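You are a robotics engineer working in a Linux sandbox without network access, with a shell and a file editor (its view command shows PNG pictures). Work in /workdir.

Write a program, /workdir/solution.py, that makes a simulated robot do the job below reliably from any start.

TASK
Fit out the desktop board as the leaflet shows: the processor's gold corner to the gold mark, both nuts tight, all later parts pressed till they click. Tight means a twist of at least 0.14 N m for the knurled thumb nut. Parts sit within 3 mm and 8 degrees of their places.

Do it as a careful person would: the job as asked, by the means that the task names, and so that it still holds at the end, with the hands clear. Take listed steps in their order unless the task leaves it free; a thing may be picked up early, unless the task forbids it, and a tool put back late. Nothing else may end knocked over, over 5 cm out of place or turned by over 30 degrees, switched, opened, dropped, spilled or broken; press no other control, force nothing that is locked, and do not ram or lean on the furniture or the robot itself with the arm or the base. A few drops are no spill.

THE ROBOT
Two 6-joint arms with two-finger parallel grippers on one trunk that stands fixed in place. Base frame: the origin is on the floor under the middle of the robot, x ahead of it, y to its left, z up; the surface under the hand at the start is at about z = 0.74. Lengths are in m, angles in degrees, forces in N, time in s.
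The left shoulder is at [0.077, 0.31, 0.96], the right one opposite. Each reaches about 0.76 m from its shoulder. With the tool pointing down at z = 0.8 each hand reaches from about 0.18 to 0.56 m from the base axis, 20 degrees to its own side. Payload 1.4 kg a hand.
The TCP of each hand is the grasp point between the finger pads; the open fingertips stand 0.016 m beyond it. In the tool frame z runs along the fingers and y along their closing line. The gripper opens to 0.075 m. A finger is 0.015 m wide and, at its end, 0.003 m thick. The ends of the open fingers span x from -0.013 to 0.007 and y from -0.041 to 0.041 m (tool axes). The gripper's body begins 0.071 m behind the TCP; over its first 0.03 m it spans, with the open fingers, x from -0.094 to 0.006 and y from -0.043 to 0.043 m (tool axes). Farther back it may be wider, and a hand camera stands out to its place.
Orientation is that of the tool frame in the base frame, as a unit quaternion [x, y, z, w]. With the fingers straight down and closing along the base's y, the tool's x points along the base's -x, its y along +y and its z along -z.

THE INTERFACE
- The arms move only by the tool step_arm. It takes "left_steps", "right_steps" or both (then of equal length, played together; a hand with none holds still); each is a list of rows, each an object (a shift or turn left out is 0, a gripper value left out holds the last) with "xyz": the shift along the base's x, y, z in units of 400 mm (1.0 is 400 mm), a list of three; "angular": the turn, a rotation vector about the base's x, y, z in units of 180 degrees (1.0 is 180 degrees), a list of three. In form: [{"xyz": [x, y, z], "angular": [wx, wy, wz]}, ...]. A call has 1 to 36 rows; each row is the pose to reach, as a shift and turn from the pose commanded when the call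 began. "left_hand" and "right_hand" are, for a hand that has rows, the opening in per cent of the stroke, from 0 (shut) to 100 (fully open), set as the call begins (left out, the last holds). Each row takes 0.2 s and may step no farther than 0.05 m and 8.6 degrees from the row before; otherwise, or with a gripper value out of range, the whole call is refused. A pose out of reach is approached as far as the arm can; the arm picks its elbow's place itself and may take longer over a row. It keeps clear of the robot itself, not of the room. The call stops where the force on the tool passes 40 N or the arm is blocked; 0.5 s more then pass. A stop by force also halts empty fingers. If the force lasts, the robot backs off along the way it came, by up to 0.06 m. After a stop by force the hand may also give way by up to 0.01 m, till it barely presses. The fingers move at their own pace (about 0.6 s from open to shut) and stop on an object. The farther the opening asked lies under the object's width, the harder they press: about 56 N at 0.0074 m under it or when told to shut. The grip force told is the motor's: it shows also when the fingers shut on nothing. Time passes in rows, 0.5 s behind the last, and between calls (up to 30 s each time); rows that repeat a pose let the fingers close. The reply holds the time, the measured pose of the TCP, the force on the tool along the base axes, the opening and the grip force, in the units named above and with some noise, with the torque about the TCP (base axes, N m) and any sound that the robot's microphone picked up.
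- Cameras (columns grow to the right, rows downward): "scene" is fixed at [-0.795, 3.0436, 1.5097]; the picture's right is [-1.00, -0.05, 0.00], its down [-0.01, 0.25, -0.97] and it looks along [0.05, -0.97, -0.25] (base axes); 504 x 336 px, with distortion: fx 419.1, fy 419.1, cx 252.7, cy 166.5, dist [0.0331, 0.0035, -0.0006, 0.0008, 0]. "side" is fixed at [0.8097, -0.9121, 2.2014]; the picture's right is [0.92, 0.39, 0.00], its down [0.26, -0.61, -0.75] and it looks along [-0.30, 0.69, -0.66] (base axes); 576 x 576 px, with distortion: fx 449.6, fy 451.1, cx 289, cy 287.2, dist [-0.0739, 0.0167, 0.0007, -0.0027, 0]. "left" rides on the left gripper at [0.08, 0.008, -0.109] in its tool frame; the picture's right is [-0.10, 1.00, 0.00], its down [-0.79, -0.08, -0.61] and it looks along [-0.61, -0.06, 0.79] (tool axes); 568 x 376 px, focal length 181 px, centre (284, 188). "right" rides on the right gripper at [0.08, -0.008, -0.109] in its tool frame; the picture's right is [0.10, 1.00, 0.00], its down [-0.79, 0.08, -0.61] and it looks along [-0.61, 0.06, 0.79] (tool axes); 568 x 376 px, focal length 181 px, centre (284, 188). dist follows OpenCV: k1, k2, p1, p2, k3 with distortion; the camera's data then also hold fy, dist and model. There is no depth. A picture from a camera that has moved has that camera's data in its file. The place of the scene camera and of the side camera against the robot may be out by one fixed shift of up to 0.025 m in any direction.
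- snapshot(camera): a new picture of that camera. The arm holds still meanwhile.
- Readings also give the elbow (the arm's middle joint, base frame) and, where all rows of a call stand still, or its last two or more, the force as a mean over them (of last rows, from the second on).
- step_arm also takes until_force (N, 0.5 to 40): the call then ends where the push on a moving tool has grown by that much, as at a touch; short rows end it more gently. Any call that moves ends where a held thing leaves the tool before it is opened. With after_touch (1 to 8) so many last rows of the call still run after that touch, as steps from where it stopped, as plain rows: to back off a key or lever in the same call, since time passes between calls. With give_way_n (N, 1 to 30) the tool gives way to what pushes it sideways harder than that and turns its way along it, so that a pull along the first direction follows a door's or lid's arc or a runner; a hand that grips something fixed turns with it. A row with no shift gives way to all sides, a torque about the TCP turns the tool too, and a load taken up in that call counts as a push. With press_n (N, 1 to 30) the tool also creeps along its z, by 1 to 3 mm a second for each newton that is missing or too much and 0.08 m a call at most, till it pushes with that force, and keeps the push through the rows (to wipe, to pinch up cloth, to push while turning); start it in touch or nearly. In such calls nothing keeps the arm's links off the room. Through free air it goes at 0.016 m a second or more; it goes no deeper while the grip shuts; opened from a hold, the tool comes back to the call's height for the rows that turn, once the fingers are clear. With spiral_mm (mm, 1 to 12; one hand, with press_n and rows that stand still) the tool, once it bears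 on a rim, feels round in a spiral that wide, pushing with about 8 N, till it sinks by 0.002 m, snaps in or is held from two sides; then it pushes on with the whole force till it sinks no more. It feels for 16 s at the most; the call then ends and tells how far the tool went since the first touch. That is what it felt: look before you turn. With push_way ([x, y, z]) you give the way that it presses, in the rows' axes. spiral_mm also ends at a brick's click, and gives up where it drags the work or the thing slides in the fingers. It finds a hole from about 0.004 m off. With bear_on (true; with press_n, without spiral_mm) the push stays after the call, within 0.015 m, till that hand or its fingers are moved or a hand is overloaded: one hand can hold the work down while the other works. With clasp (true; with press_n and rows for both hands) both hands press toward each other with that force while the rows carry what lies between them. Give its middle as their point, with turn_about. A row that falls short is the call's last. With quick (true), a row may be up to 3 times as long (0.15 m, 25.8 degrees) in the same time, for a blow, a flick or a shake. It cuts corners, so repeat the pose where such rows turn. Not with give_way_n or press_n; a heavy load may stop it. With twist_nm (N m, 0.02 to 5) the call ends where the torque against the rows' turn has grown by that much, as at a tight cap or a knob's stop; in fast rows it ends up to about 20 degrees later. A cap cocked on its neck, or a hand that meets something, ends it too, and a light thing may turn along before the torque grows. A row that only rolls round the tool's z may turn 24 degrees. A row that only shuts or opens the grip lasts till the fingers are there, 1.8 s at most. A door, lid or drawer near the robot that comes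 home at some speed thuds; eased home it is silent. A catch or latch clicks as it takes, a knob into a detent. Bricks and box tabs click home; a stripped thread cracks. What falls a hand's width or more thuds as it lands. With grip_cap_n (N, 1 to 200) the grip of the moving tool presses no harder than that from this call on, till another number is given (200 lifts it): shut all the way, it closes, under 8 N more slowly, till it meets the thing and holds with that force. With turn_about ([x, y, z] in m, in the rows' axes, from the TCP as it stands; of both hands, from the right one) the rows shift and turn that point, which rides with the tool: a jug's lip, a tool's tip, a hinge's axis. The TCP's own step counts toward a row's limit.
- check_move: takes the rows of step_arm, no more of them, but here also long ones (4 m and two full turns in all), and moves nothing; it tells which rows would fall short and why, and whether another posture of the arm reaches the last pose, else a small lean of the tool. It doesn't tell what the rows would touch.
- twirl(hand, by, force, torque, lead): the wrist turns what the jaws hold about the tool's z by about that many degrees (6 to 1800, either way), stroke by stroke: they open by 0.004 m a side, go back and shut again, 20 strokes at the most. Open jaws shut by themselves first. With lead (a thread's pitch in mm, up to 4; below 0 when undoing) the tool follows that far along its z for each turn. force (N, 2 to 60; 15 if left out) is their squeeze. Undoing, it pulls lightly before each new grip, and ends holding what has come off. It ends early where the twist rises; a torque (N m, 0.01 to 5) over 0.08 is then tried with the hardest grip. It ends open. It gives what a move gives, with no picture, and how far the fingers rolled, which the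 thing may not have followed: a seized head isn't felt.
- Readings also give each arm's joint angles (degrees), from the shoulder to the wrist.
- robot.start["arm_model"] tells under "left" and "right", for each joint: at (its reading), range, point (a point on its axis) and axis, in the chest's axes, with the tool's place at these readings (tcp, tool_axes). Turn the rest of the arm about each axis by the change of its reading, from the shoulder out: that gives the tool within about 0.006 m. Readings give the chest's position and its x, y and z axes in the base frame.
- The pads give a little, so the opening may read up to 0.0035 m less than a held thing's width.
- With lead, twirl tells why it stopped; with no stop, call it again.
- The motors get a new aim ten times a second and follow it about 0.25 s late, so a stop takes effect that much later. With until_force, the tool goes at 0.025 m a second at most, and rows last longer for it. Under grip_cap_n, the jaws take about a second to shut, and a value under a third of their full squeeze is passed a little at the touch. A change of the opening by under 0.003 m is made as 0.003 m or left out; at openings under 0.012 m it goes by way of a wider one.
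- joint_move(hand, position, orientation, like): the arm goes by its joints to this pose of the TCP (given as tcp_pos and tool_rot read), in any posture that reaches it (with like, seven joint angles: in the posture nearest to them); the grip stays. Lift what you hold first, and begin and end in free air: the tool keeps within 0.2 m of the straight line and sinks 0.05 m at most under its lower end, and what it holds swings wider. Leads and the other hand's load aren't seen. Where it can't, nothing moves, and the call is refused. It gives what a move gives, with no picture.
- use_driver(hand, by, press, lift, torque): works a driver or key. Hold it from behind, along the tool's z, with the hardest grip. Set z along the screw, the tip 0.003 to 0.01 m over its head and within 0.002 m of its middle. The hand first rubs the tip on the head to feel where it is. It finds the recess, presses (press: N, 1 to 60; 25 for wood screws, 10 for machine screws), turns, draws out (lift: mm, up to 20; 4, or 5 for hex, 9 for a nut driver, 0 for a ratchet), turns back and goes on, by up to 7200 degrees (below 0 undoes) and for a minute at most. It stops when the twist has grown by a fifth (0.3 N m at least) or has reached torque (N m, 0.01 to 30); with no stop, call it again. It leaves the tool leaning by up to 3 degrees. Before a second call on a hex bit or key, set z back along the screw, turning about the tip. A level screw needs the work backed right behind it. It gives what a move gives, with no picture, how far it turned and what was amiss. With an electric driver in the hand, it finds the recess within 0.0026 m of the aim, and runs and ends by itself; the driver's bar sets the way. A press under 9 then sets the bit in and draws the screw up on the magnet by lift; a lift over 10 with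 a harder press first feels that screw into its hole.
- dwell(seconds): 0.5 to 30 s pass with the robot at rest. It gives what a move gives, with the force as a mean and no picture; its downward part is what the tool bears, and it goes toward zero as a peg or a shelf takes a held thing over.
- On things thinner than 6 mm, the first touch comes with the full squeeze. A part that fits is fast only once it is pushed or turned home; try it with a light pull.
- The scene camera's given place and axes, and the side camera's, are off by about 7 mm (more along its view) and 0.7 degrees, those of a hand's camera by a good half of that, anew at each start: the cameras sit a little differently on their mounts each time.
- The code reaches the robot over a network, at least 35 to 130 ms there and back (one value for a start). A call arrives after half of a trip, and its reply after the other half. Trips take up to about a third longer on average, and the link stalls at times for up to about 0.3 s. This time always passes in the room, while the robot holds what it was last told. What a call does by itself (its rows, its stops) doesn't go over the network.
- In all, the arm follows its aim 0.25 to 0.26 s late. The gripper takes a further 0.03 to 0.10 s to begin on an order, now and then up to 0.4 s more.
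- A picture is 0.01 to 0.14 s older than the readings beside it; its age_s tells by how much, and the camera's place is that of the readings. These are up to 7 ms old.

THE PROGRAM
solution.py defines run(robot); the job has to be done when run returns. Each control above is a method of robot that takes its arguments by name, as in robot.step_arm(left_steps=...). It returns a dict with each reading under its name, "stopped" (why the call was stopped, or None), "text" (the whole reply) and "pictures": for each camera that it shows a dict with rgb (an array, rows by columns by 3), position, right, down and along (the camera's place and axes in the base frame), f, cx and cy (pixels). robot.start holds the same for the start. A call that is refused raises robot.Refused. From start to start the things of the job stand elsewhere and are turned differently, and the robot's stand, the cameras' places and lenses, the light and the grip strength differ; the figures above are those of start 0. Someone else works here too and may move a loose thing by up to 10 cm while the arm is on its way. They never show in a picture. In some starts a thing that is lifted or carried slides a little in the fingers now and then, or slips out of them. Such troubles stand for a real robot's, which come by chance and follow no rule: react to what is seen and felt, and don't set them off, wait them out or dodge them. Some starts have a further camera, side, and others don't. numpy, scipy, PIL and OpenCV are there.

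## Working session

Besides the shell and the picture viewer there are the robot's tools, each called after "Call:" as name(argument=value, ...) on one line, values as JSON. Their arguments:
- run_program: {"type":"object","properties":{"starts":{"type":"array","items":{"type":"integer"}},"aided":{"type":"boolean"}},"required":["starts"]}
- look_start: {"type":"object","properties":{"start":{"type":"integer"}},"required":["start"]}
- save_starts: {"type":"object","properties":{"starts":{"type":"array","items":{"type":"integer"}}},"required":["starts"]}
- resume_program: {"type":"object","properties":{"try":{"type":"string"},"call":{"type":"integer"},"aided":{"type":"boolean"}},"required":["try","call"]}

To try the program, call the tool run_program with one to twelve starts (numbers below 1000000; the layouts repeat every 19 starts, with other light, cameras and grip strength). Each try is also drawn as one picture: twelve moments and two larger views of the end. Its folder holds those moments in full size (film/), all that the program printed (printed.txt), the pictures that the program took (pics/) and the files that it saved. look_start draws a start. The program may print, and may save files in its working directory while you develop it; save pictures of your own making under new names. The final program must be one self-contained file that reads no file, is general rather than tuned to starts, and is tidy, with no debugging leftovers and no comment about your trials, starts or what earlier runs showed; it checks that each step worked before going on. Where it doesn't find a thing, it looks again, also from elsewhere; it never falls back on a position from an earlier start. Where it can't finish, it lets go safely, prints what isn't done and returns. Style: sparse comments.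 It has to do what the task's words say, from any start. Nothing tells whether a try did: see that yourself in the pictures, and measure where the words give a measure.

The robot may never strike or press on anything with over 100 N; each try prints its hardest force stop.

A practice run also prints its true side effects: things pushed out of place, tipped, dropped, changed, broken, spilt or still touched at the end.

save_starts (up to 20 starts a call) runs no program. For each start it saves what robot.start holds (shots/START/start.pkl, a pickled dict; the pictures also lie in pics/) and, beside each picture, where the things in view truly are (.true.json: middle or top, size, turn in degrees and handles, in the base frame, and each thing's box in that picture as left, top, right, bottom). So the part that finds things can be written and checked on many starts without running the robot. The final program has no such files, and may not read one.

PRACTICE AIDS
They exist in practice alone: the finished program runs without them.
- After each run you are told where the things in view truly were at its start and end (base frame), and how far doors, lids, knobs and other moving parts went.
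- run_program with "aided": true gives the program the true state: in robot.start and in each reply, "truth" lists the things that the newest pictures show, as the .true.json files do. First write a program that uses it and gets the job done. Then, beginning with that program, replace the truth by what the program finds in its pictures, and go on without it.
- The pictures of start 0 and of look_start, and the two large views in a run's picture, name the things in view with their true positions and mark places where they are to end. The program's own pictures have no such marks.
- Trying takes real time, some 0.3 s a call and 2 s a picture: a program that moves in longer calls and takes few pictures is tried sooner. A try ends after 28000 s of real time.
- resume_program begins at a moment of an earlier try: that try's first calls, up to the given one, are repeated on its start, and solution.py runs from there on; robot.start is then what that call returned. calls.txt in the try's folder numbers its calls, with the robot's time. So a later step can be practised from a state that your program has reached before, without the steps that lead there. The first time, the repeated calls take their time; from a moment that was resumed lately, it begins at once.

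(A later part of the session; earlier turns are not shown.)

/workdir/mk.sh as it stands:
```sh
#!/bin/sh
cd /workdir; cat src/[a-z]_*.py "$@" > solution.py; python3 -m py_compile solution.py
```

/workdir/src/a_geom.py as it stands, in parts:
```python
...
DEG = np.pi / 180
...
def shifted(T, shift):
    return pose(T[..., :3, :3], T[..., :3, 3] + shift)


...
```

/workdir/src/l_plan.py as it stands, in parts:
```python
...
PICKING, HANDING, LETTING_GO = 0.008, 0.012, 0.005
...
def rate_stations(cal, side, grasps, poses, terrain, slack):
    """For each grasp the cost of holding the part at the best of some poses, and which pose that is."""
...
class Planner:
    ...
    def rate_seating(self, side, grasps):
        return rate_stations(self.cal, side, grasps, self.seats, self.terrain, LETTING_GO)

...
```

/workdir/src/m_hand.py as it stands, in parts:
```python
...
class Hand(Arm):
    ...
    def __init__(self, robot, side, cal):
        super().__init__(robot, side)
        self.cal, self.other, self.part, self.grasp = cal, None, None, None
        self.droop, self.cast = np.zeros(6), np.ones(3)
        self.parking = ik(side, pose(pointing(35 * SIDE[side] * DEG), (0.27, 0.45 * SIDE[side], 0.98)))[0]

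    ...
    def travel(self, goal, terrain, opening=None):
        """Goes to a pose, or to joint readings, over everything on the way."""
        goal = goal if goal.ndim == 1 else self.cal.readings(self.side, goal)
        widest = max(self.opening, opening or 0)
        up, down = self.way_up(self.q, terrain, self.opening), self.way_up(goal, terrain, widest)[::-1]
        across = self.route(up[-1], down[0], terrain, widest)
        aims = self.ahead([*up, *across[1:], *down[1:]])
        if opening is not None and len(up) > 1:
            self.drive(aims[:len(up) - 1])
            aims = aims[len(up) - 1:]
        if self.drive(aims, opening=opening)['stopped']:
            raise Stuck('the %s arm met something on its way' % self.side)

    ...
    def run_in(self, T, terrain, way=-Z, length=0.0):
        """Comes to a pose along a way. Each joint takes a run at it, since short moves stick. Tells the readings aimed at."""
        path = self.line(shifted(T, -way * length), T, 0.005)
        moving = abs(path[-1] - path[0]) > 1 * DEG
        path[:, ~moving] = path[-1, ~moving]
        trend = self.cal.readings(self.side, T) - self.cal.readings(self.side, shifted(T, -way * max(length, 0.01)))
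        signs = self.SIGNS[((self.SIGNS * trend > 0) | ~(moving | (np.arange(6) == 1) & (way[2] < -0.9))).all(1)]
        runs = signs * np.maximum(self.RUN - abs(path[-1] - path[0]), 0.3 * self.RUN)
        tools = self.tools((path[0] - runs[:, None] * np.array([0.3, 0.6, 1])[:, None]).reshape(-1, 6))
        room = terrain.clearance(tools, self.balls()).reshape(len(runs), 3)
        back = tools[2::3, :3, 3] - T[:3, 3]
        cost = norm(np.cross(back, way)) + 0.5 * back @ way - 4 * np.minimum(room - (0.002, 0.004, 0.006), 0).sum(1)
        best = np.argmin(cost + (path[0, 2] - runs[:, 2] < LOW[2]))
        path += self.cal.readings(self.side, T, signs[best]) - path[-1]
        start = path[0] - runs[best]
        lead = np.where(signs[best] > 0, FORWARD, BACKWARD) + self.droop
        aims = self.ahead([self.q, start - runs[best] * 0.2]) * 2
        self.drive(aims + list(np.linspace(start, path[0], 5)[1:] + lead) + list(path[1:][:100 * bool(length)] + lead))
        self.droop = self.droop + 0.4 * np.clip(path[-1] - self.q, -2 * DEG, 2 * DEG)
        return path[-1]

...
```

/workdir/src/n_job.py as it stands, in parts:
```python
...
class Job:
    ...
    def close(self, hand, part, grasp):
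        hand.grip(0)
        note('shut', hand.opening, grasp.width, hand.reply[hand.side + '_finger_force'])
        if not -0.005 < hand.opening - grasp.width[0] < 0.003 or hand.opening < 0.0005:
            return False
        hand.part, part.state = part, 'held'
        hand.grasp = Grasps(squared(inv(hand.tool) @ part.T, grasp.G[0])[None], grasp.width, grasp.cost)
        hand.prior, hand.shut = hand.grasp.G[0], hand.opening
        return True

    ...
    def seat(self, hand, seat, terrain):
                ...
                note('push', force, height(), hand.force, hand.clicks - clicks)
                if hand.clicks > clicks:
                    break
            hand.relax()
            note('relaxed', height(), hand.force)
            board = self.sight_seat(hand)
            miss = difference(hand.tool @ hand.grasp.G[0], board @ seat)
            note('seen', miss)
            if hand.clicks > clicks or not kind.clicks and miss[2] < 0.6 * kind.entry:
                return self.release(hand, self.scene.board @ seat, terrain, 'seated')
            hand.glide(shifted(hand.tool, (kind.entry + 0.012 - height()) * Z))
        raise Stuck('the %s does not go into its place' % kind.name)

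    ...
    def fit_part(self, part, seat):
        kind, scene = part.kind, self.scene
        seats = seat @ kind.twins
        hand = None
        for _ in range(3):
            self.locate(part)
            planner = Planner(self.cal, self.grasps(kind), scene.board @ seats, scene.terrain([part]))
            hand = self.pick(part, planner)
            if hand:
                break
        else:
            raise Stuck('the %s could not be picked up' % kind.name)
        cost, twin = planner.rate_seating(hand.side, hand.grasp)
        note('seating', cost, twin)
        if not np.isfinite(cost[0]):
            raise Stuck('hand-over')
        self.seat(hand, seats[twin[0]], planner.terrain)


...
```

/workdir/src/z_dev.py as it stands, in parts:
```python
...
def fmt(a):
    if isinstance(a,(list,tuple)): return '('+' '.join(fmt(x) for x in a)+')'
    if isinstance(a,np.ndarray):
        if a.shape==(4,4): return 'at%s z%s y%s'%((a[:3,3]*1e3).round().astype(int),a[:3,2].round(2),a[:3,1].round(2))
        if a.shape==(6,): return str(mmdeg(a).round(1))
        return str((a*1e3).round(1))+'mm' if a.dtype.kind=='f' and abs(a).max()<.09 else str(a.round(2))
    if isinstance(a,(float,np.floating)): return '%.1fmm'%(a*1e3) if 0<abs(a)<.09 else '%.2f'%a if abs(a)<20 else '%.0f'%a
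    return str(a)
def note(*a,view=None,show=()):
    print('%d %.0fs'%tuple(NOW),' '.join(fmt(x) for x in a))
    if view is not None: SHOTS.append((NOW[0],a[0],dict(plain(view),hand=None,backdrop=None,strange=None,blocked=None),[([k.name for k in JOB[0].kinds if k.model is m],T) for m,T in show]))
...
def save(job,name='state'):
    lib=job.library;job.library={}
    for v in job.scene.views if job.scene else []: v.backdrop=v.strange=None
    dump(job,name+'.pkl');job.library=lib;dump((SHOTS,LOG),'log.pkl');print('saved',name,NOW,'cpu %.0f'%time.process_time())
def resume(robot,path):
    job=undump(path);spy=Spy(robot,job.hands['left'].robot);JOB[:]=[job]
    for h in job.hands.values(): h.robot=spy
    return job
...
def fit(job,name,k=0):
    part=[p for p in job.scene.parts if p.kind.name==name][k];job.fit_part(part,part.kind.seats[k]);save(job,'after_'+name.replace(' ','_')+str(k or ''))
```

```bash
cd /workdir; cat runs/019_start8/printed.txt; ls runs/019_start8; cat show.py; cat tools/base.py
```

```text
3 4s sight right 0.92 399
5 8s sight right 0.88 381
7 12s sight right 0.54 233
9 15s sight right 0.93 402
11 17s sight right 0.91 395
13 19s sight right 0.00 0
15 22s sight right 0.76 330
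17 25s sight right 0.89 386
20 32s sight left 0.92 398
22 36s sight left 0.91 395
24 40s sight left 0.71 310
26 43s sight left 0.88 381
28 45s sight left 0.92 401
30 47s sight left 0.00 0
32 50s sight left 0.87 377
34 52s sight left 0.92 398
saved survey [35, 56.0] cpu 15
37 68s examine processor ((0.94 361 1))
37 68s pick processor right 1.11 at[ 323 -258  769] z[-0.03  0.26 -0.97] y[-0.99 -0.11  0.  ] 40.0mm 56.0mm 11.1mm False
40 72s again 0.90 210 [ 1.7 -0.3 -0.1 -0.8 -0.3 -0.4]
41 75s arrive [-0.6  5.1  4.6]mm
43 78s arrive [1.6 4.2 2.2]mm
45 82s arrive [ 0.3 -0.7 -0.5]mm
46 84s shut 38.8mm [40.]mm 51
47 85s seating [0.69] [0]
49 88s board 0.79 344 [ 1.3 -1.5 -1.9  0.  -0.6  0.4]
49 88s in hand ((0.85 192)) [-0.8 -0.5  0.1 -0.   0.8 -0.2]
49 88s line up [-11.3  -6.4]mm 25.0mm
50 90s line up [ 1.1 -1.5]mm 6.8mm
51 92s line up [ 1.4 -0.9]mm 5.8mm
53 94s board 0.71 309 [ 0.1  1.4  0.3  0.1 -0.5  0.6]
53 94s in hand ((0.89 205)) [ 0.1  0.1  0.3  0.1 -2.6 -0. ]
53 94s line up [ 1.8 -3. ]mm 2.4mm
55 97s board 0.75 326 [ 0.1  0.9 -0.1  0.1 -0.4  0.5]
55 97s in hand ((0.93 171)) [-0.1  0.  -0.1 -0.1  1.5 -0. ]
55 97s line up [ 0.6 -0.1]mm 4.3mm
56 99s lowered 3.6mm
57 100s push 6 -0.2mm [3.  1.2 6.2] 0
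58 101s push 10 -1.2mm [ 5.7  2.7 12.1] 0
59 102s relaxed 1.1mm [-5.5 -3.   1.9]
60 102s board 0.74 322 [-0.1  0.3 -1.   0.1 -0.3  0.5]
60 102s in hand ((0.87 176)) [ 0.7  0.  -0.5 -0.1 -1.2  0.1]
60 102s seen [ 0.6 -0.3  2.2  0.1 -0.4  0.1]
62 104s board 0.78 340 [ 1.1 -0.2  0.3  0.1 -0.5  0.3]
62 104s in hand ((0.96 176)) [-0.4 -0.1  0.1  0.   1.5 -0.3]
62 104s line up [-2.9 -1.6]mm 10.8mm
63 106s line up [ 0.5 -0.9]mm 5.0mm
64 109s line up [-0.9  1.5]mm 3.3mm
66 111s board 0.78 338 [-0.1  0.9 -0.2  0.  -0.5  0.6]
66 111s in hand ((0.95 177)) [-0.3  0.   0.5 -0.1  0.2  0.2]
66 111s line up [1.1 0.2]mm 5.0mm
68 114s board 0.75 328 [-0.1  1.1  0.2  0.1 -0.5  0.5]
68 114s in hand ((0.95 177)) [ 0.2  0.  -0.2 -0.  -0.2 -0. ]
68 114s line up [-0.2 -0.3]mm 4.2mm
69 115s lowered 1.8mm
70 116s push 6 0.0mm [2.7 0.8 5.7] 0
71 118s push 10 -1.2mm [-2.9 -3.  10.9] 0
72 119s relaxed 1.0mm [ 0.4 -0.8  1.7]
73 119s board 0.77 336 [-0.3  0.9 -1.   0.1 -0.3  0.6]
73 119s in hand ((0.91 206)) [ 0.6 -0.1 -0.6 -0.1 -1.  -0. ]
73 119s seen [ 0.1 -0.9  2.4  1.1 -0.   0.1]
75 120s board 0.77 336 [ 0.6 -0.9 -0.9  0.1 -0.4  0.3]
75 120s in hand ((0.93 173)) [-0.8  0.1  0.7  0.1  1.5 -0.2]
75 120s line up [-7.5 -3. ]mm 11.0mm
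76 123s line up [ 0.2 -1. ]mm 3.9mm
78 125s board 0.78 339 [ 0.   1.4 -0.1  0.2 -0.5  0.6]
78 125s in hand ((0.86 201)) [ 1.1 -0.  -0.7  0.  -2.1 -0.2]
78 125s line up [ 1. -3.]mm 3.5mm
80 128s board 0.75 327 [-0.   0.8 -0.1  0.1 -0.4  0.6]
80 128s in hand ((0.93 170)) [-0.9 -0.   0.5 -0.1  1.9  0.2]
80 128s line up [0.8 2.7]mm 2.7mm
82 130s board 0.75 325 [ 0.2  1.3  0.   0.1 -0.5  0.5]
82 130s in hand ((0.96 177)) [ 0.   0.   0.1 -0.  -0.1  0.1]
82 130s line up [-0.7 -0.3]mm 4.3mm
83 132s lowered 2.0mm
84 133s push 6 0.2mm [2.6 1.2 5.9] 0
85 134s push 10 -1.0mm [ 3.9  2.1 13.1] 0
86 136s relaxed 1.3mm [-2.1 -1.6  1.7]
87 136s board 0.74 323 [-0.3  0.4 -1.   0.1 -0.3  0.5]
87 136s in hand ((0.86 151)) [-0.3  0.1  0.7  0.  -1.5  0.2]
87 136s seen [ 1.5  0.7  1.5  1.5  0.1 -0.1]
saved after_processor [89, 138.8] cpu 19
92 144s examine socket frame ((0.70 303 1))
92 144s pick socket frame right 0.85 at[ 341 -381  769] z[ 0.17  0.02 -0.99] y[-0.11  0.99 -0.  ] 58.0mm 74.0mm 11.2mm False
95 146s again 0.80 346 [-3.7  1.   0.4  0.  -0.   0. ]
96 149s arrive [5.2 0.4 2.3]mm
98 153s arrive [4.2 0.5 1.6]mm
100 156s arrive [4.3 1.4 1.5]mm
102 160s arrive [2.5 0.2 0.9]mm
103 162s shut 57.1mm [58.]mm 51
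104 163s seating [inf] [0]
saved state [104, 162.8] cpu 19
Traceback (most recent call last):
  File "solution.py", line 2169, in run
    for n in ('processor','socket frame','cooler'): fit(job,n)
                                                    ~~~^^^^^^^
  File "solution.py", line 2164, in fit
    part=[p for p in job.scene.parts if p.kind.name==name][k];job.fit_part(part,part.kind.seats[k]);save(job,'after_'+name.replace(' ','_')+str(k or ''))
                                                              ~~~~~~~~~~~~^^^^^^^^^^^^^^^^^^^^^^^^^
  File "solution.py", line 2104, in fit_part
    raise Stuck('hand-over')
sol.Stuck: hand-over
after_processor.pkl
calls.txt
film
film.png
log.pkl
pics
printed.txt
solution.py
state.pkl
survey.pkl
import sys,pickle,cv2,numpy as np
def snaps(run):
    return [l for l in pickle.load(open(f'runs/{run}/log.pkl','rb')) if l[0]=='snap']
def img(l):
    return l[3]['pictures'][l[1]]['rgb']
def sheet(ims,cols,out,k=1,labels=None):
    h=max(i.shape[0] for i in ims);w=max(i.shape[1] for i in ims)
    rows=(len(ims)+cols-1)//cols
    S=np.zeros((int(h*k)*rows,int(w*k)*cols,3),np.uint8)
    for n,i in enumerate(ims):
        i=cv2.resize(np.ascontiguousarray(i),(int(i.shape[1]*k),int(i.shape[0]*k)),interpolation=cv2.INTER_CUBIC if k>=1 else cv2.INTER_AREA)
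        if labels is not None: cv2.putText(i,str(labels[n]),(3,14),0,.5,(255,255,0),1)
        y,x=int(h*k)*(n//cols),int(w*k)*(n%cols)
        S[y:y+i.shape[0],x:x+i.shape[1]]=i
    cv2.imwrite(out,S[...,::-1])
if __name__=='__main__':
    S=snaps(sys.argv[1]);ids=[int(a) for a in sys.argv[4:]]
    sheet([img(S[i])[::-1,::-1] for i in ids],int(sys.argv[3]),'v/a.png',float(sys.argv[2]),ids)
import sys,os,glob,pickle,time
os.chdir('/workdir');sys.path.insert(0,'/workdir')
for _f in sorted(glob.glob('src/[a-y]_*.py')): exec(compile(open(_f).read(),_f,'exec'))
from show import snaps,img,sheet
np.set_printoptions(precision=2,suppress=True,linewidth=170)
def gam(im,g=.6): return (255*np.clip(im/255,0,1)**g).astype(np.uint8)
def load8():
    ids,C=pickle.load(open('poses8.pkl','rb'));S=snaps('004_start8');return [img(S[i]) for i in ids],C
def outline(im,things,C,frame,k=5,g=.6,col=(255,255,0)):
    u0,v0,u1,v1=frame
    o=cv2.resize(gam(im[v0:v1,u0:u1],g),None,fx=k,fy=k,interpolation=cv2.INTER_CUBIC)
    if things:
        c,f,n,ow=render(things,C,frame,k);c=c[f]
        e=np.zeros(f.shape,bool);e[1:]|=abs(c[1:]-c[:-1]).max(2)>3;e[:,1:]|=abs(c[:,1:]-c[:,:-1]).max(2)>3
        o[e]=(o[e]*.45+np.array(col)*.55).astype(np.uint8)
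    return o[::-1,::-1]
sys.modules['sol']=sys.modules['__main__']
def mmdeg(d): return np.r_[d[:3]*1e3,d[3:]/DEG]
def data(s):
    cal,V=pickle.load(open('data/s%d.pkl'%s,'rb'))
    for v in V:
        v.blocked=outline_mask(v.camera,bodies_of([(palm(v.opening),v.tool)]),3);v.hand=[(fingers(v.opening),v.tool)];v.backdrop=None
        balance(v,np.ones(3),cal.board)
    return cal,V
def mosaic(cal,V,x,y,z,pitch=.001,power=6):
    g=np.stack(np.meshgrid(np.arange(x[1],x[0],-pitch),np.arange(y[1],y[0],-pitch),indexing='ij'),-1);p=apply(cal.board,np.c_[g.reshape(-1,2),np.full(g[...,0].size,z)]).reshape(g.shape[:2]+(3,));tot=0;wt=1e-9
    for v in V:
        px=project(v.camera,p);d=p-v.camera[:3,3];ok=(d@v.camera[:3,2]>.01)&(px>0).all(-1)&(px<(567,375)).all(-1)&(sample(v.blocked|outline_mask(v.camera,bodies_of(v.hand),2),px)==0)
        w=(ok*(-d[...,2]/norm(d)**2/5)**power)[...,None];tot=tot+w*sample(v.pixels/v.gain,px);wt=wt+w
    return np.clip(tot/wt,0,255).astype(np.uint8)
import json
def truth(s):
    th={}
    for f in glob.glob(f'shots/{s}/pics/*.true.json'):
        for t in json.load(open(f))['things']: th[(t['name'],tuple(t['centre']))]=t
    return list(th.values())
```

View /workdir/runs/019_start8/film.png

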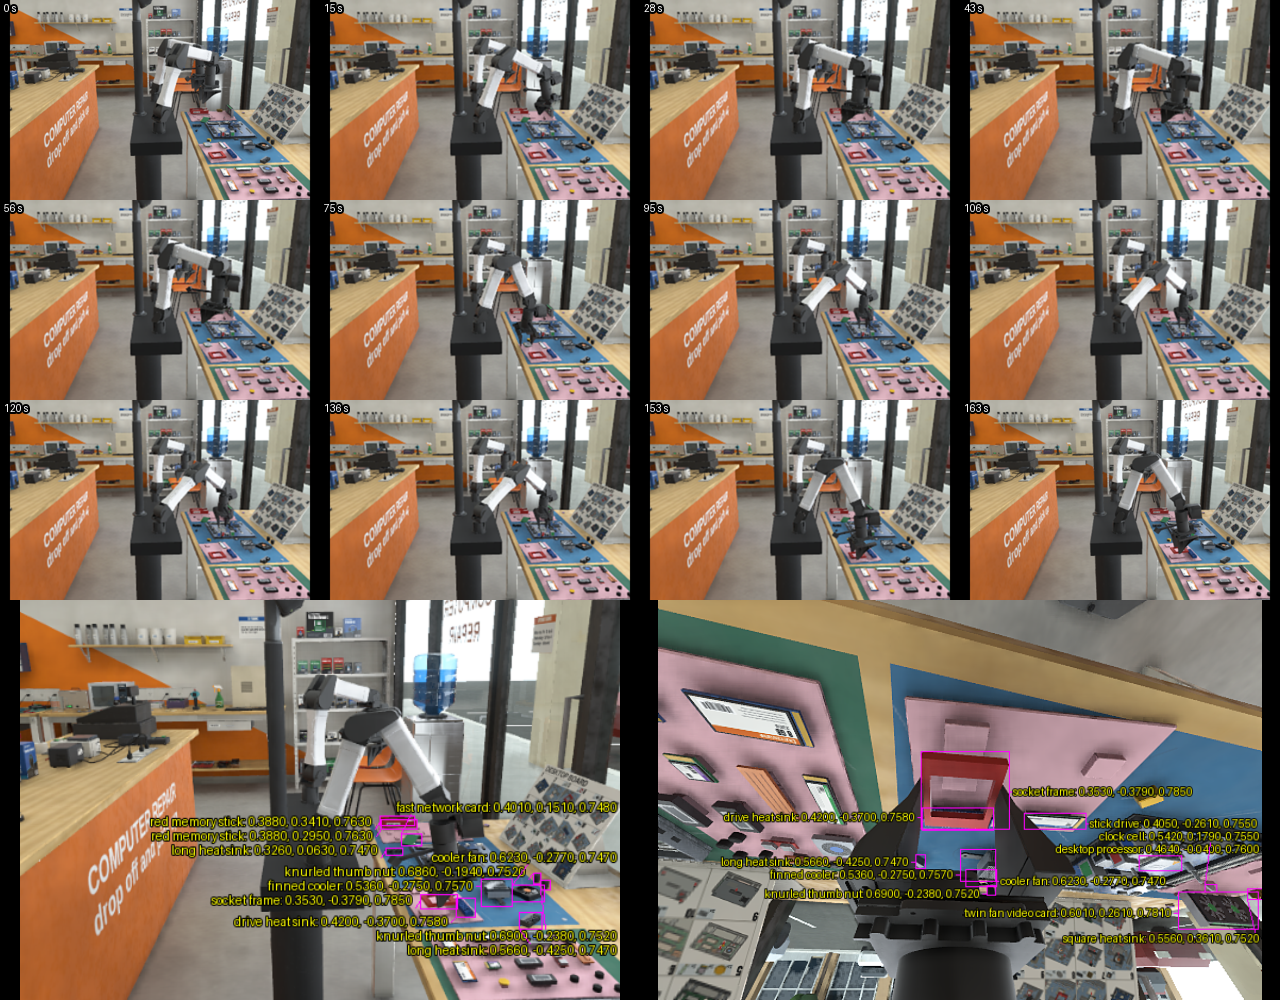

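```bash
cd /workdir; cat src/d_track.py src/e_calib.py
```

```text
# ---------------------------------------------------------------- fitting a model to pictures

class View:
    """One picture of a hand camera with the state of its arm."""

    def __init__(self, side, rgb, q, lag, opening):
        self.side, self.pixels, self.q, self.lag, self.opening = side, rgb, q, lag, opening
        self.camera = self.tool = self.doubt = self.board = self.other = self.backdrop = self.strange = None
        self.hand = []
        self.gain = np.ones(3, np.float32)
        self.blocked = np.zeros((HEIGHT, WIDTH), np.uint8)

    def crop(self, frame):
        return self.pixels[frame[1]:frame[3], frame[0]:frame[2]].astype(np.float32) / self.gain


def sample(image, points):
    flat = points.reshape(len(points), -1, 2).astype(np.float32)
    values = cv2.remap(image, flat[..., 0], flat[..., 1], cv2.INTER_LINEAR, borderMode=cv2.BORDER_REPLICATE)
    return values.reshape(points.shape[:-1] + image.shape[2:])


def surroundings(real, cover, scale=1.0):
    """The picture with the covered pixels filled in from around them."""
    known = cv2.erode((cover < 0.01).astype(np.float32), np.ones((2 * int(scale + 1) + 1,) * 2))
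    total, weight = 1e-6 * real.mean((0, 1)), 1e-6
    for sigma, share in ((2.5 * scale, 1), (8 * scale, 0.02)):
        total = total + share * blur(real * known[..., None], sigma)
        weight = weight + share * blur(known, sigma)[..., None]
    return total / weight


def tint(colours, face, zoom, behind, real, usable):
    """Draws the face colours toward those in the picture."""
    rows = face.ravel()
    fine = lambda image: cv2.resize(image, face.shape[::-1], interpolation=cv2.INTER_NEAREST)
    area = np.bincount(rows, fine(usable.astype(np.float32)).ravel(), len(colours))[:, None] / zoom ** 2
    fitted = colours.copy()
    for _ in range(3):
        miss = (real - blur(shrink(fitted[face], zoom) + behind, 0.6)) * usable[..., None]
        sums = np.stack([np.bincount(rows, fine(miss[..., c].copy()).ravel(), len(colours)) for c in range(3)], 1)
        fitted[1:] += ((1.3 * sums / zoom ** 2 + 1.5 * (colours - fitted)) / (area + 3))[1:]
    return fitted


class Edges:
    """Points on the visible edges of a model, each with its likeliest offsets in the picture."""

    STEP, HALF = 0.5, 6

    def __init__(self, view, model, T, others, reach, scale=1.0, adapt=False, most=500):
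        self.camera, self.count = view.camera, 0
        frame = window(view.camera, apply(T, model.corners), reach + 6 * scale)
        if min(frame[2] - frame[0], frame[3] - frame[1]) < 8:
            return
        zoom = 3 if (frame[2] - frame[0]) * (frame[3] - frame[1]) < 16000 else 2
        colours, face, near, owner = render([(model, T)] + others, view.camera, frame, zoom)
        real, cover = view.crop(frame), shrink(owner >= 0, zoom)
        behind = (1 - cover)[..., None] * surroundings(real, cover, scale)
        if adapt:
            colours = tint(colours, face, zoom, behind, real, view.blocked[frame[1]:frame[3], frame[0]:frame[2]] == 0)
        expected = blur(shrink(colours[face], zoom) + behind, 0.8 * scale)
        real = blur(real, 0.8 * np.sqrt(scale ** 2 - 0.6))
        kernel = np.ones((2 * zoom + 1,) * 2)
        own, rest = [cv2.dilate(near * mask, kernel)[zoom // 2::zoom, zoom // 2::zoom] for mask in (owner == 0, owner > 0)]
        usable = (own > 0) & (rest < own * 1.002) & (view.blocked[frame[1]:frame[3], frame[0]:frame[2]] == 0)
        usable[:3], usable[-3:], usable[:, :3], usable[:, -3:] = False, False, False, False
        at, normals = self.strongest(expected, usable, scale, most)
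        self.count = len(at)
        if self.count:
            self.pixels, self.normals, self.scale = at + frame[:2], normals, scale
            depth = 1 / own[at[:, 1].astype(int), at[:, 0].astype(int)]
            self.points = apply(inv(T), view.camera[:3, 3] + rays(view.camera, self.pixels) * depth[:, None])
            self.match(expected, real, at, reach)

    @staticmethod
    def strongest(image, usable, scale, most):
        gx, gy = [cv2.Scharr(image, cv2.CV_32F, *d) / 32 for d in ((1, 0), (0, 1))]
        xx, yy, xy = (gx * gx).sum(2), (gy * gy).sum(2), (gx * gy).sum(2)
        strength = np.sqrt(xx + yy) * scale / np.sqrt(image.mean(2) + 20)
        v, u = np.nonzero(usable & (strength > 0.55))
        at = np.c_[u, v].astype(float)
        if not len(at):
            return at, at
        angle = 0.5 * np.arctan2(2 * xy[v, u], xx[v, u] - yy[v, u])
        normals = np.c_[np.cos(angle), np.sin(angle)]
        keep = np.flatnonzero((strength[v, u] >= sample(strength, at + normals)) &
                              (strength[v, u] >= sample(strength, at - normals)))
        keep = np.random.default_rng(0).permutation(keep)[:most]
        return at[keep], normals[keep]

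    def match(self, expected, real, at, reach):
        step = self.STEP * self.scale
        n = int(np.ceil(reach / step)) + 1
        along = self.normals[:, ::-1] * (1, -1) * self.scale

        def profiles(image, half):
            line = at[:, None] + self.normals[:, None] * (np.arange(-half, half + 1) * step)[:, None]
            return sum(sample(image, line + k * along[:, None]) for k in (-1, 0, 1)) / 3

        weights = np.exp(-0.5 * (np.arange(-self.HALF, self.HALF + 1) / 3.2) ** 2).astype(np.float32)
        weights /= weights.sum()
        want = profiles(expected, self.HALF).transpose(0, 2, 1)
        seen = np.lib.stride_tricks.sliding_window_view(profiles(real, self.HALF + n), len(weights), 1)
        want, seen = want - (want @ weights)[..., None], seen - (seen @ weights)[..., None]
        power = ((want ** 2) @ weights).sum(1)[:, None]
        score = np.einsum('nck,nsck->ns', want * weights, seen) / np.sqrt(
            power * (((seen ** 2) @ weights).sum(2) + 0.06 * power + 6))
        left, middle, right = score[:, :-2], score[:, 1:-1], score[:, 2:]
        peaks = np.where((middle >= left) & (middle > right), middle, 0)
        offsets = (np.arange(1 - n, n) + 0.5 * (right - left) / np.maximum(2 * middle - left - right, 1e-6)) * step
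        best = np.argsort(-peaks, 1)[:, :3]
        self.offsets = np.take_along_axis(offsets, best, 1)
        self.quality = np.clip((np.take_along_axis(peaks, best, 1) - 0.4) / 0.5, 0, 1) ** 2

    def linearise(self, T):
        """Present offsets of the points, and their change with a step of the model."""
        world = apply(T, self.points)
        local = (world - self.camera[:3, 3]) @ self.camera[:3, :3]
        ray = local[:, :2] / local[:, 2:]
        slope = np.c_[self.normals, -(self.normals * ray).sum(1)] * FOCAL / local[:, 2:] @ self.camera[:3, :3].T
        offsets = ((ray * FOCAL + CENTRE - self.pixels) * self.normals).sum(1)
        return offsets, np.c_[slope, np.cross(world - T[:3, 3], slope)]


class Fit:
    """The pose that best fits the edges, its covariance, and the share of edges that agree."""

    def __init__(self, model, prior, covariance, views, others=(), rounds=(1, 1), start=None, most=500):
        self.T, self.covariance = (prior if start is None else start), covariance
        self.information, self.share, self.count = np.zeros((6, 6)), 0.0, 0
        precision = np.linalg.inv(covariance)
        for k, scale in enumerate(rounds):
            reach = scale * (6 if k == 0 or scale > 1 else 3)
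            sets = [Edges(v, model, self.T, list(others(v) if callable(others) else others), reach, scale,
                          scale == 1 and (k > 0 or len(rounds) == 1), most) for v in views]
            sets = [e for e in sets if e.count]
            if not sets:
                return
            self.solve(sets, prior, precision, scale, reach / 2)

    def solve(self, sets, prior, precision, scale, width):
        offsets, quality = np.vstack([e.offsets for e in sets]), np.vstack([e.quality for e in sets])
        for sigma in np.r_[np.geomspace(width, 0.45 * scale, 6), [0.45 * scale] * 2]:
            now, J = [np.concatenate(a) for a in zip(*[e.linearise(self.T) for e in sets])]
            error = offsets - now[:, None]
            likely = quality * np.exp(-0.5 * (error / sigma) ** 2)
            likely /= likely.sum(1, keepdims=True) + 0.15
            weight = likely.sum(1)
            noise = (2.2 * sigma) ** 2
            self.information = (J.T * weight) @ J / noise
            self.covariance = np.linalg.inv(self.information + precision)
            pull = J.T @ (likely * error).sum(1) / noise + precision @ difference(prior, self.T)
            self.T = moved(self.T, self.covariance @ pull)
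        self.share, self.count = weight.mean() * 1.15, weight.sum()


# ---------------------------------------------------------------- calibration of the arms

def carry(offset):
    """Maps a step about one point to the same motion about a point offset from it."""
    A = np.broadcast_to(np.eye(6), offset.shape[:-1] + (6, 6)).copy()
    A[..., :3, 3:] = np.cross(offset[..., None, :], np.eye(3))
    return A


class Calibration:
    """Joint errors, the arms' bases, the camera mounts and the board's pose, fitted to all sightings so far.

    A joint's error is an offset plus terms in its load, its backlash and its angle."""

    JOINT_MEAN = DEG * np.ravel([[0.03, 0.73, -0.51, -0.3, 0, -0.4], [0, 0.01, 0.18, 0.22, -0.08, -0.03],
                                 [-0.07, -0.06, -0.01, 0.03, -0.06, 0.03], [0.53, -0.04, 0.1, 0.27, -0.76, -0.12],
                                 [-1.14, -0.72, 0.22, -0.29, 0.36, 0], [1.83, 1.33, 0.32, 0.12, 0.87, -0.07]])
    JOINT_SD = DEG * np.ravel([[0.15, 0.2, 0.15, 0.2, 0.2, 0.2], [0.01, 0.01, 0.015, 0.05, 0.1, 0.2], [0.025] * 6,
                               [0.1] * 6, [0.12] * 6, [0.15] * 6])
    # Each row is one cause of error, with its share in the six offsets (degrees) and in the base's place (mm).
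    CAUSES = np.array([[0.06, -0.06, 0.24, 2.2, 0, 0, 9.9, -0.8, -0.7], [-0.43, -0.12, 0.06, 0, 1.5, 0, 0, -1.2, 0],
                       [0, 0, 0.04, 0, 0, 2.2, 0.25, -1, 0.3], [0, 0, 0.3, 0, 0, 0, 1.6, 0, 0.4]])
    BASE_MEAN, BASE_SD = np.array([[0.4, 0.8, 1], [0.7, 1, 0.9]]) * MM
    MOUNT_SD = np.r_[0.003, 0.003, 0.007, np.full(3, 0.3 * DEG)]
    BOARD_SD = np.r_[0.1, 0.1, 0.002, 0.05 * DEG, 0.05 * DEG, 8 * DEG]
    JITTER = DEG * np.array([0.08, 0.03, 0.04, 0.08, 0.08, 0.07])
    SIZE = len(JOINT_SD) + 9

    def __init__(self, mounts):
        self.nominal = dict(mounts, board=pose(p=(0.54, -0.05, BOARD_Z)))
        self.covariance = np.diag(np.r_[np.tile(np.r_[self.JOINT_SD, self.BASE_SD, self.MOUNT_SD], 2), self.BOARD_SD] ** 2)
        for side in SIDE:
            joints, base, _ = self.columns(side)
            causes = np.zeros((len(self.CAUSES), len(self.covariance)))
            causes[:, joints][:, :6], causes[:, base] = self.CAUSES[:, :6] * DEG, self.CAUSES[:, 6:] * MM
            self.covariance += causes.T @ causes
        self.precision = np.linalg.inv(self.covariance)
        self.x = self.prior = np.r_[np.tile(np.r_[self.JOINT_MEAN, self.BASE_MEAN, np.zeros(6)], 2), np.zeros(6)]
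        self.sightings = {side: [] for side in SIDE}
        self.fingers = {side: [] for side in SIDE}

    def columns(self, side):
        end = self.SIZE * (1 + (side == 'right'))
        return slice(end - self.SIZE, end - 9), slice(end - 9, end - 6), slice(end - 6, end)

    @staticmethod
    def terms(side, q, lag):
        swing = q - (0, 0.7, 0, 0.3, 0, 0)
        waves = np.sin(swing), 1 - np.cos(swing), np.sin(2 * swing) - 2 * np.sin(swing)
        return np.hstack([np.diag(t) for t in (np.ones(6), weight_torque(side, q), lag, *waves)])

    @property
    def board(self):
        return moved(self.nominal['board'], self.x[-6:])

    def base(self, side):
        return self.x[self.columns(side)[1]]

    def mount(self, side):
        return self.nominal[side] @ moved(np.eye(4), self.x[self.columns(side)[2]])

    def error(self, side, q, lag=np.zeros(6)):
        return self.terms(side, q, lag) @ self.x[self.columns(side)[0]]

    def tool(self, side, q, lag=np.zeros(6)):
        """Where the tool truly is at these readings."""
        return shifted(fk(side, q + self.error(side, q, lag)), self.base(side))

    def reach(self, side, T):
        """Roughly the readings at which the tool has these poses, and the room to their limits."""
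        error = self.error(side, DEG * np.array([0, 45, -20, 40, 0, 0]))
        q, room = ik(side, shifted(T, -self.base(side)), error)
        return q - error, room

    def readings(self, side, T, lag=np.zeros(6)):
        true = q = ik(side, shifted(T, -self.base(side)))[0]
        for _ in range(3):
            q = true - self.error(side, q, lag)
        return q

    def camera_model(self, side, q, terms):
        """Cameras, and how the board's apparent pose depends on the unknowns and on the joints."""
        joints, base, mount = self.columns(side)
        tools, origins, axes = chain(side, q + terms @ self.x[joints])
        cameras, centre = shifted(tools, self.x[base]) @ self.mount(side), self.board[:3, 3]
        by_joint = np.concatenate([np.cross(axes, centre - self.x[base] - origins), axes], 2).transpose(0, 2, 1)
        axes = np.zeros((len(q), 6, 6))
        axes[:, :3, :3] = axes[:, 3:, 3:] = cameras[:, :3, :3]
        J = np.zeros((len(q), 6, len(self.x)))
        J[..., joints], J[..., mount] = by_joint @ terms, carry(centre - cameras[:, :3, 3]) @ axes
        J[:, :3, base], J[..., -6:] = np.eye(3), -np.eye(6)
        return cameras, J, (by_joint * self.JITTER ** 2) @ by_joint.transpose(0, 2, 1)

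    def predict(self, view):
        """Places the view's camera, and tells how uncertain the board's pose is in it."""
        terms = self.terms(view.side, view.q, view.lag)
        cameras, J, jitter = self.camera_model(view.side, view.q[None], terms[None])
        view.camera, view.tool = cameras[0], cameras[0] @ inv(self.mount(view.side))
        return J[0] @ self.covariance @ J[0].T + jitter[0] + spread(0.2, 0.02)

    def add_board(self, view, fit):
        noise = np.linalg.inv(fit.information + np.linalg.inv(spread(30, 20))) + spread(0.15, 0.03)
        self.sightings[view.side].append((view.q, self.terms(view.side, view.q, view.lag), inv(view.camera) @ fit.T, noise))

    def add_fingers(self, side, seen, information):
        self.fingers[side].append((seen, information))

    def solve(self, rounds=2):
        for _ in range(rounds):
            H, g = self.precision.copy(), self.precision @ (self.x - self.prior)
            for side in SIDE:
                if self.sightings[side]:
                    q, terms, seen, noise = [np.array(a) for a in zip(*self.sightings[side])]
                    cameras, J, jitter = self.camera_model(side, q, terms)
                    boards, board = cameras @ seen, self.board
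                    r = np.c_[boards[:, :3, 3] - board[:3, 3], rotvec(boards[:, :3, :3] @ board[:3, :3].T)]
                    W = np.linalg.inv(noise + jitter)
                    if len(r) > 5:
                        W /= 1 + np.einsum('ni,nij,nj->n', r, W, r)[:, None, None] / 20
                    H += np.einsum('nia,nib->ab', J, W @ J)
                    g += np.einsum('nia,nij,nj->a', J, W, r)
                mount, columns = self.mount(side), self.columns(side)[2]
                J = carry(-mount[:3, 3]) @ np.kron(np.eye(2), mount[:3, :3])
                for seen, W in self.fingers[side]:
                    H[columns, columns] += J.T @ W @ J
                    g[columns] += J.T @ W @ difference(mount @ seen, np.eye(4))
            self.covariance = np.linalg.inv(H)
            self.x = self.x - self.covariance @ g


def ground_map(view, z, corner, size, pitch):
    """The picture as seen from above on the level z, with x along the rows and y down the columns."""
    x, y = np.meshgrid(*[c + np.arange(n) * pitch for c, n in zip(corner, size)])
    points = np.stack([x, y, np.full_like(x, z)], -1)
    pixels = project(view.camera, points)
    seen = ((points - view.camera[:3, 3]) @ view.camera[:3, 2] > 0.01) & (pixels > 0).all(-1)
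    seen &= (pixels < (WIDTH - 1, HEIGHT - 1)).all(-1) & (sample(view.blocked, pixels) == 0)
    return sample(view.crop((0, 0, WIDTH, HEIGHT)), pixels), seen


def search_board(view):
    """Rough poses of the board in a picture, the likeliest first."""
    pitch, corner, half = 0.003, np.array([0.25, -0.42]), 50
    image, seen = ground_map(view, BOARD_Z, corner, (210, 250), pitch)
    image[~seen] = np.median(image[seen], 0)
    found = []
    for yaw, size in itertools.product(np.arange(-15, 16, 5) * DEG, (0.9, 1.0, 1.1)):
        above = pose(np.diag([1., -1, -1]), (0, 0, pitch * FOCAL / size))
        frame = (WIDTH // 2 - half, HEIGHT // 2 - half, WIDTH // 2 + half, HEIGHT // 2 + half)
        colours, face, _, _ = render([(BOARD, pose(rz(yaw)))], above, frame)
        colours[0] = MAT
        score = cv2.matchTemplate(blur(image, 1.2), blur(shrink(colours[face], 2)[::-1], 1.2), cv2.TM_CCOEFF_NORMED)
        _, best, _, at = cv2.minMaxLoc(score)
        centre, eye = np.r_[corner + (np.add(at, half) - 0.5) * pitch, BOARD_Z], view.camera[:3, 3]
        found.append((best, pose(rz(yaw), eye + (centre - eye) / size)))
    return [T for _, T in sorted(found, key=lambda f: -f[0])]
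```

```bash
cd /workdir; python3 - <<'E'
import re
s=open('src/m_hand.py').read()
s=s.replace("""        self.droop = self.droop + 0.4 * np.clip(path[-1] - self.q, -2 * DEG, 2 * DEG)
""","""        note('run', np.round((path[-1] - self.q) / DEG, 1).tolist(), signs[best], np.round(self.droop / DEG, 1).tolist())
        self.runs += 1
        self.droop = self.droop + np.clip(path[-1] - self.q, -2 * DEG, 2 * DEG) / min(self.runs + 0.3, 3)
""")
s=s.replace("self.droop, self.cast = np.zeros(6), np.ones(3)","self.droop, self.runs, self.cast = np.zeros(6), 0, np.ones(3)")
s=s.replace("""        widest = max(self.opening, opening or 0)
""","""        widest, self.droop, self.runs = max(self.opening, opening or 0), np.zeros(6), 0
""")
open('src/m_hand.py','w').write(s)
s=open('src/n_job.py').read()
s=s.replace("""        cost, twin = planner.rate_seating(hand.side, hand.grasp)
""","""        for short in (0, 0.002, 0.004):
            cost, twin = rate_stations(self.cal, hand.side, hand.grasp, shifted(planner.seats, short * Z), planner.terrain, LETTING_GO)
            if np.isfinite(cost[0]):
                break
""")
s=s.replace("hand.prior, hand.shut = hand.grasp.G[0], hand.opening","hand.prior, hand.shut = hand.grasp.G[0].copy(), hand.opening")
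s=s.replace("miss[2] < 0.6 * kind.entry","miss[2] < 0.6 * kind.entry + 0.001")
open('src/n_job.py','w').write(s)
s=open('src/z_dev.py').read()
s=s.replace("return '%.1fmm'%(a*1e3) if 0<abs(a)<.09","return '%.1fmm'%(a*1e3) if 0<abs(a)<.09")
s=s.replace("    if isinstance(a,(list,tuple)): return","    if isinstance(a,list) and a and isinstance(a[0],float): return ' '.join('%.1f'%x for x in a)+';'\n    if isinstance(a,(list,tuple)): return")
open('src/z_dev.py','w').write(s)
E
cat > x7.py <<'E'
def run(robot):
    job=resume(robot,'/workdir/runs/019_start8/after_processor.pkl')
    try:
        for n in ('socket frame','cooler'): fit(job,n)
    finally: save(job)
E
./mk.sh x7.py; sed -n 85,92p runs/019_start8/calls.txt | cut -c1-200
```

```text
85 134.4 s step_arm
86 135.6 s step_arm
87 135.8 s snapshot
88 137.4 s step_arm
89 138.8 s step_arm
90 139.8 s step_arm
91 143.5 s step_arm
92 143.6 s snapshot
```

Call:
resume_program(try="019_start8", call=89)

```text
start 8: the program ran to its end; ended at 231 s after 52 calls; force stops 0; side effects: none; picture: runs/020_start8/film.png
truly, at the start (base frame, m): desktop processor middle [0.324, -0.253, 0.756], turned -84.0 degrees; socket frame middle [0.344, -0.379, 0.757], turned -84.0 degrees; finned cooler middle [0.536, -0.275, 0.757], turned -92.0 degrees; knurled thumb nut middle [0.686, -0.194, 0.752], turned 50.0 degrees; knurled thumb nut middle [0.69, -0.238, 0.752], turned -10.0 degrees; cooler fan middle [0.623, -0.277, 0.747], turned 28.0 degrees; red memory stick middle [0.388, 0.341, 0.763], turned -90.0 degrees; red memory stick middle [0.388, 0.295, 0.763], turned -90.0 degrees; stick drive middle [0.405, -0.261, 0.755], turned -84.0 degrees; drive heat sink middle [0.42, -0.37, 0.758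], turned -84.0 degrees; long heat sink middle [0.566, -0.425, 0.747], turned 40.0 degrees; long heat sink middle [0.326, 0.063, 0.747], turned -1.0 degrees; square heat sink middle [0.556, 0.361, 0.752], turned 0.0 degrees; twin fan video card middle [0.601, 0.261, 0.781], turned -90.0 degrees; fast network card middle [0.401, 0.151, 0.748], turned 60.0 degrees; wireless module middle [0.421, 0.391, 0.744], turned -159.0 degrees
truly, at the end (base frame, m): desktop processor middle [0.464, -0.04, 0.76], turned -90.0 degrees; socket frame middle [0.464, -0.04, 0.758], turned -90.0 degrees; finned cooler middle [0.463, -0.04, 0.781], turned 90.0 degrees; knurled thumb nut middle [0.686, -0.194, 0.752], turned 50.0 degrees; knurled thumb nut middle [0.69, -0.238, 0.752], turned -10.0 degrees; cooler fan middle [0.623, -0.277, 0.747], turned 28.0 degrees; red memory stick middle [0.388, 0.341, 0.763], turned -90.0 degrees; red memory stick middle [0.388, 0.295, 0.763], turned -90.0 degrees; stick drive middle [0.405, -0.261, 0.755], turned -84.0 degrees; drive heat sink middle [0.42, -0.37, 0.758], turned -84.0 degrees; long heat sink middle [0.566, -0.425, 0.747], turned 40.0 degrees; long heat sink middle [0.326, 0.063, 0.747], turned -1.0 degrees; square heat sink middle [0.556, 0.361, 0.752], turned 0.0 degrees; twin fan video card middle [0.601, 0.261, 0.781], turned -90.0 degrees; fast network card middle [0.401, 0.151, 0.748], turned 60.0 degrees; wireless module middle [0.421, 0.391, 0.744], turned -159.0 degrees
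57.3    57.3] -0.1 -0.4 -0.0 -0.1 -0.2 -0.1;
109 170s board 0.82 356 [ 0.4 -0.9 -0.  -0.1 -0.2  0. ]
109 170s in hand ((0.81 350)) [ 0.2 -0.  -0.2  0.1  0.1 -0.1]
109 170s line up [-0.4  0.2]mm 5.4mm
110 172s lowered 6.7mm
111 173s push 6 -0.3mm [ 1.2 -0.5  5. ] 0
112 174s push 10 -2.5mm [ 5.   2.8 11.7] 0
113 176s relaxed -0.2mm [1.  1.  1.7]
114 176s board 0.81 351 [ 0.4 -1.3 -1.1 -0.1 -0.1  0. ]
114 176s in hand ((0.79 346)) [ 0.9 -0.1 -0.9  0.1  0.6  0.1]
114 176s seen [-0.6 -0.3  1.4 -0.1  0.5 -0.1]
saved after_socket_frame [116, 179.0] cpu 3
119 183s examine cooler ((0.77 334 0.90) (0.62 268 0.67))
119 183s pick cooler right 0.20 at[ 535 -274  759] z[ 0.01  0.01 -1.  ] y[ 1.   -0.04  0.01] 59.4mm 75.0mm 33.8mm False
121 194s again 0.87 378 [ 1.1 -2.4  0.6 -0.4  0.4  1. ]
122 197s run 0.2 -0.1 -0.1 0.1 0.1 0.0; [1000.  1000.  1000.   -57.3  -57.3   57.3] 0.0 0.0 0.0 0.0 0.0 0.0;
122 197s arrive [-2.2 -0.4  1.3]mm
124 202s run -0.0 0.1 -0.2 -0.0 -0.0 -0.4; [1000.  1000.  1000.   -57.3  -57.3   57.3] 0.2 -0.1 -0.1 0.1 0.1 0.0;
124 202s arrive [ 0.1 -0.4 -0.3]mm
125 203s shut 59.8mm [59.4]mm 51
126 206s seating [0.]mm [1]
128 212s board 0.77 337 [ 0.9 -1.4 -0.4 -0.1 -0.5 -0.5]
128 212s in hand ((0.70 303)) [ 1.5  0.1  0.7 -0.3  0.5  0.6]
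128 212s line up [-9.9 -7.6]mm 17.5mm
129 214s run 0.0 -0.2 -0.8 0.4 0.1 -0.1; [1000.  1000.  1000.   -57.3  -57.3  -57.3] 0.0 0.0 0.0 0.0 0.0 0.0;
129 214s line up [-0.9 -1.2]mm -1.3mm
130 217s run 0.2 -0.2 0.2 0.1 -0.4 0.2; [1000.  1000.  1000.   -57.3  -57.3  -57.3] 0.0 -0.2 -0.6 0.3 0.1 -0.1;
130 217s line up [1.3 0.5]mm 3.1mm
131 219s run 0.1 -0.2 0.6 -0.3 -0.2 0.1; [1000.  1000.  1000.   -57.3  -57.3  -57.3] 0.1 -0.2 -0.6 0.4 -0.1 0.0;
132 219s board 0.77 337 [ 1.   0.2  0.2  0.  -0.3  0.3]
132 219s in hand ((0.73 317)) [ 1.7 -0.1 -0.  -0.   0.5  0.6]
132 219s line up [ 0.6 -1. ]mm 4.2mm
133 222s run 0.1 0.6 -1.1 0.8 -0.3 0.1; [1000.  1000.  1000.   -57.3  -57.3  -57.3] 0.1 -0.3 -0.4 0.3 -0.1 0.1;
134 222s board 0.77 334 [ 0.7 -0.3 -0.6 -0.1 -0.3  0.3]
134 222s in hand ((0.68 294)) [ 1.8 -0.1 -0.2  0.1  0.3  0.6]
134 222s line up [-0.6 -0.1]mm 4.3mm
135 223s lowered 15.2mm
136 224s push 6 7.6mm [2.1 0.5 1.9] 0
137 226s push 10 -2.2mm [-3.1 -3.2  8.7] 0
138 227s relaxed 0.0mm [-3.2 -2.5 -0.2]
139 227s board 0.74 322 [ 0.7 -0.4 -0.9 -0.  -0.3  0.3]
139 227s in hand ((0.76 331)) [2.3 0.1 0.2 0.1 1.8 0.4]
139 227s seen [-0.8 -0.4 -0.1 -1.1  0.2 -0. ]
saved after_cooler [141, 230.6] cpu 9
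saved state [141, 230.6] cpu 9
```

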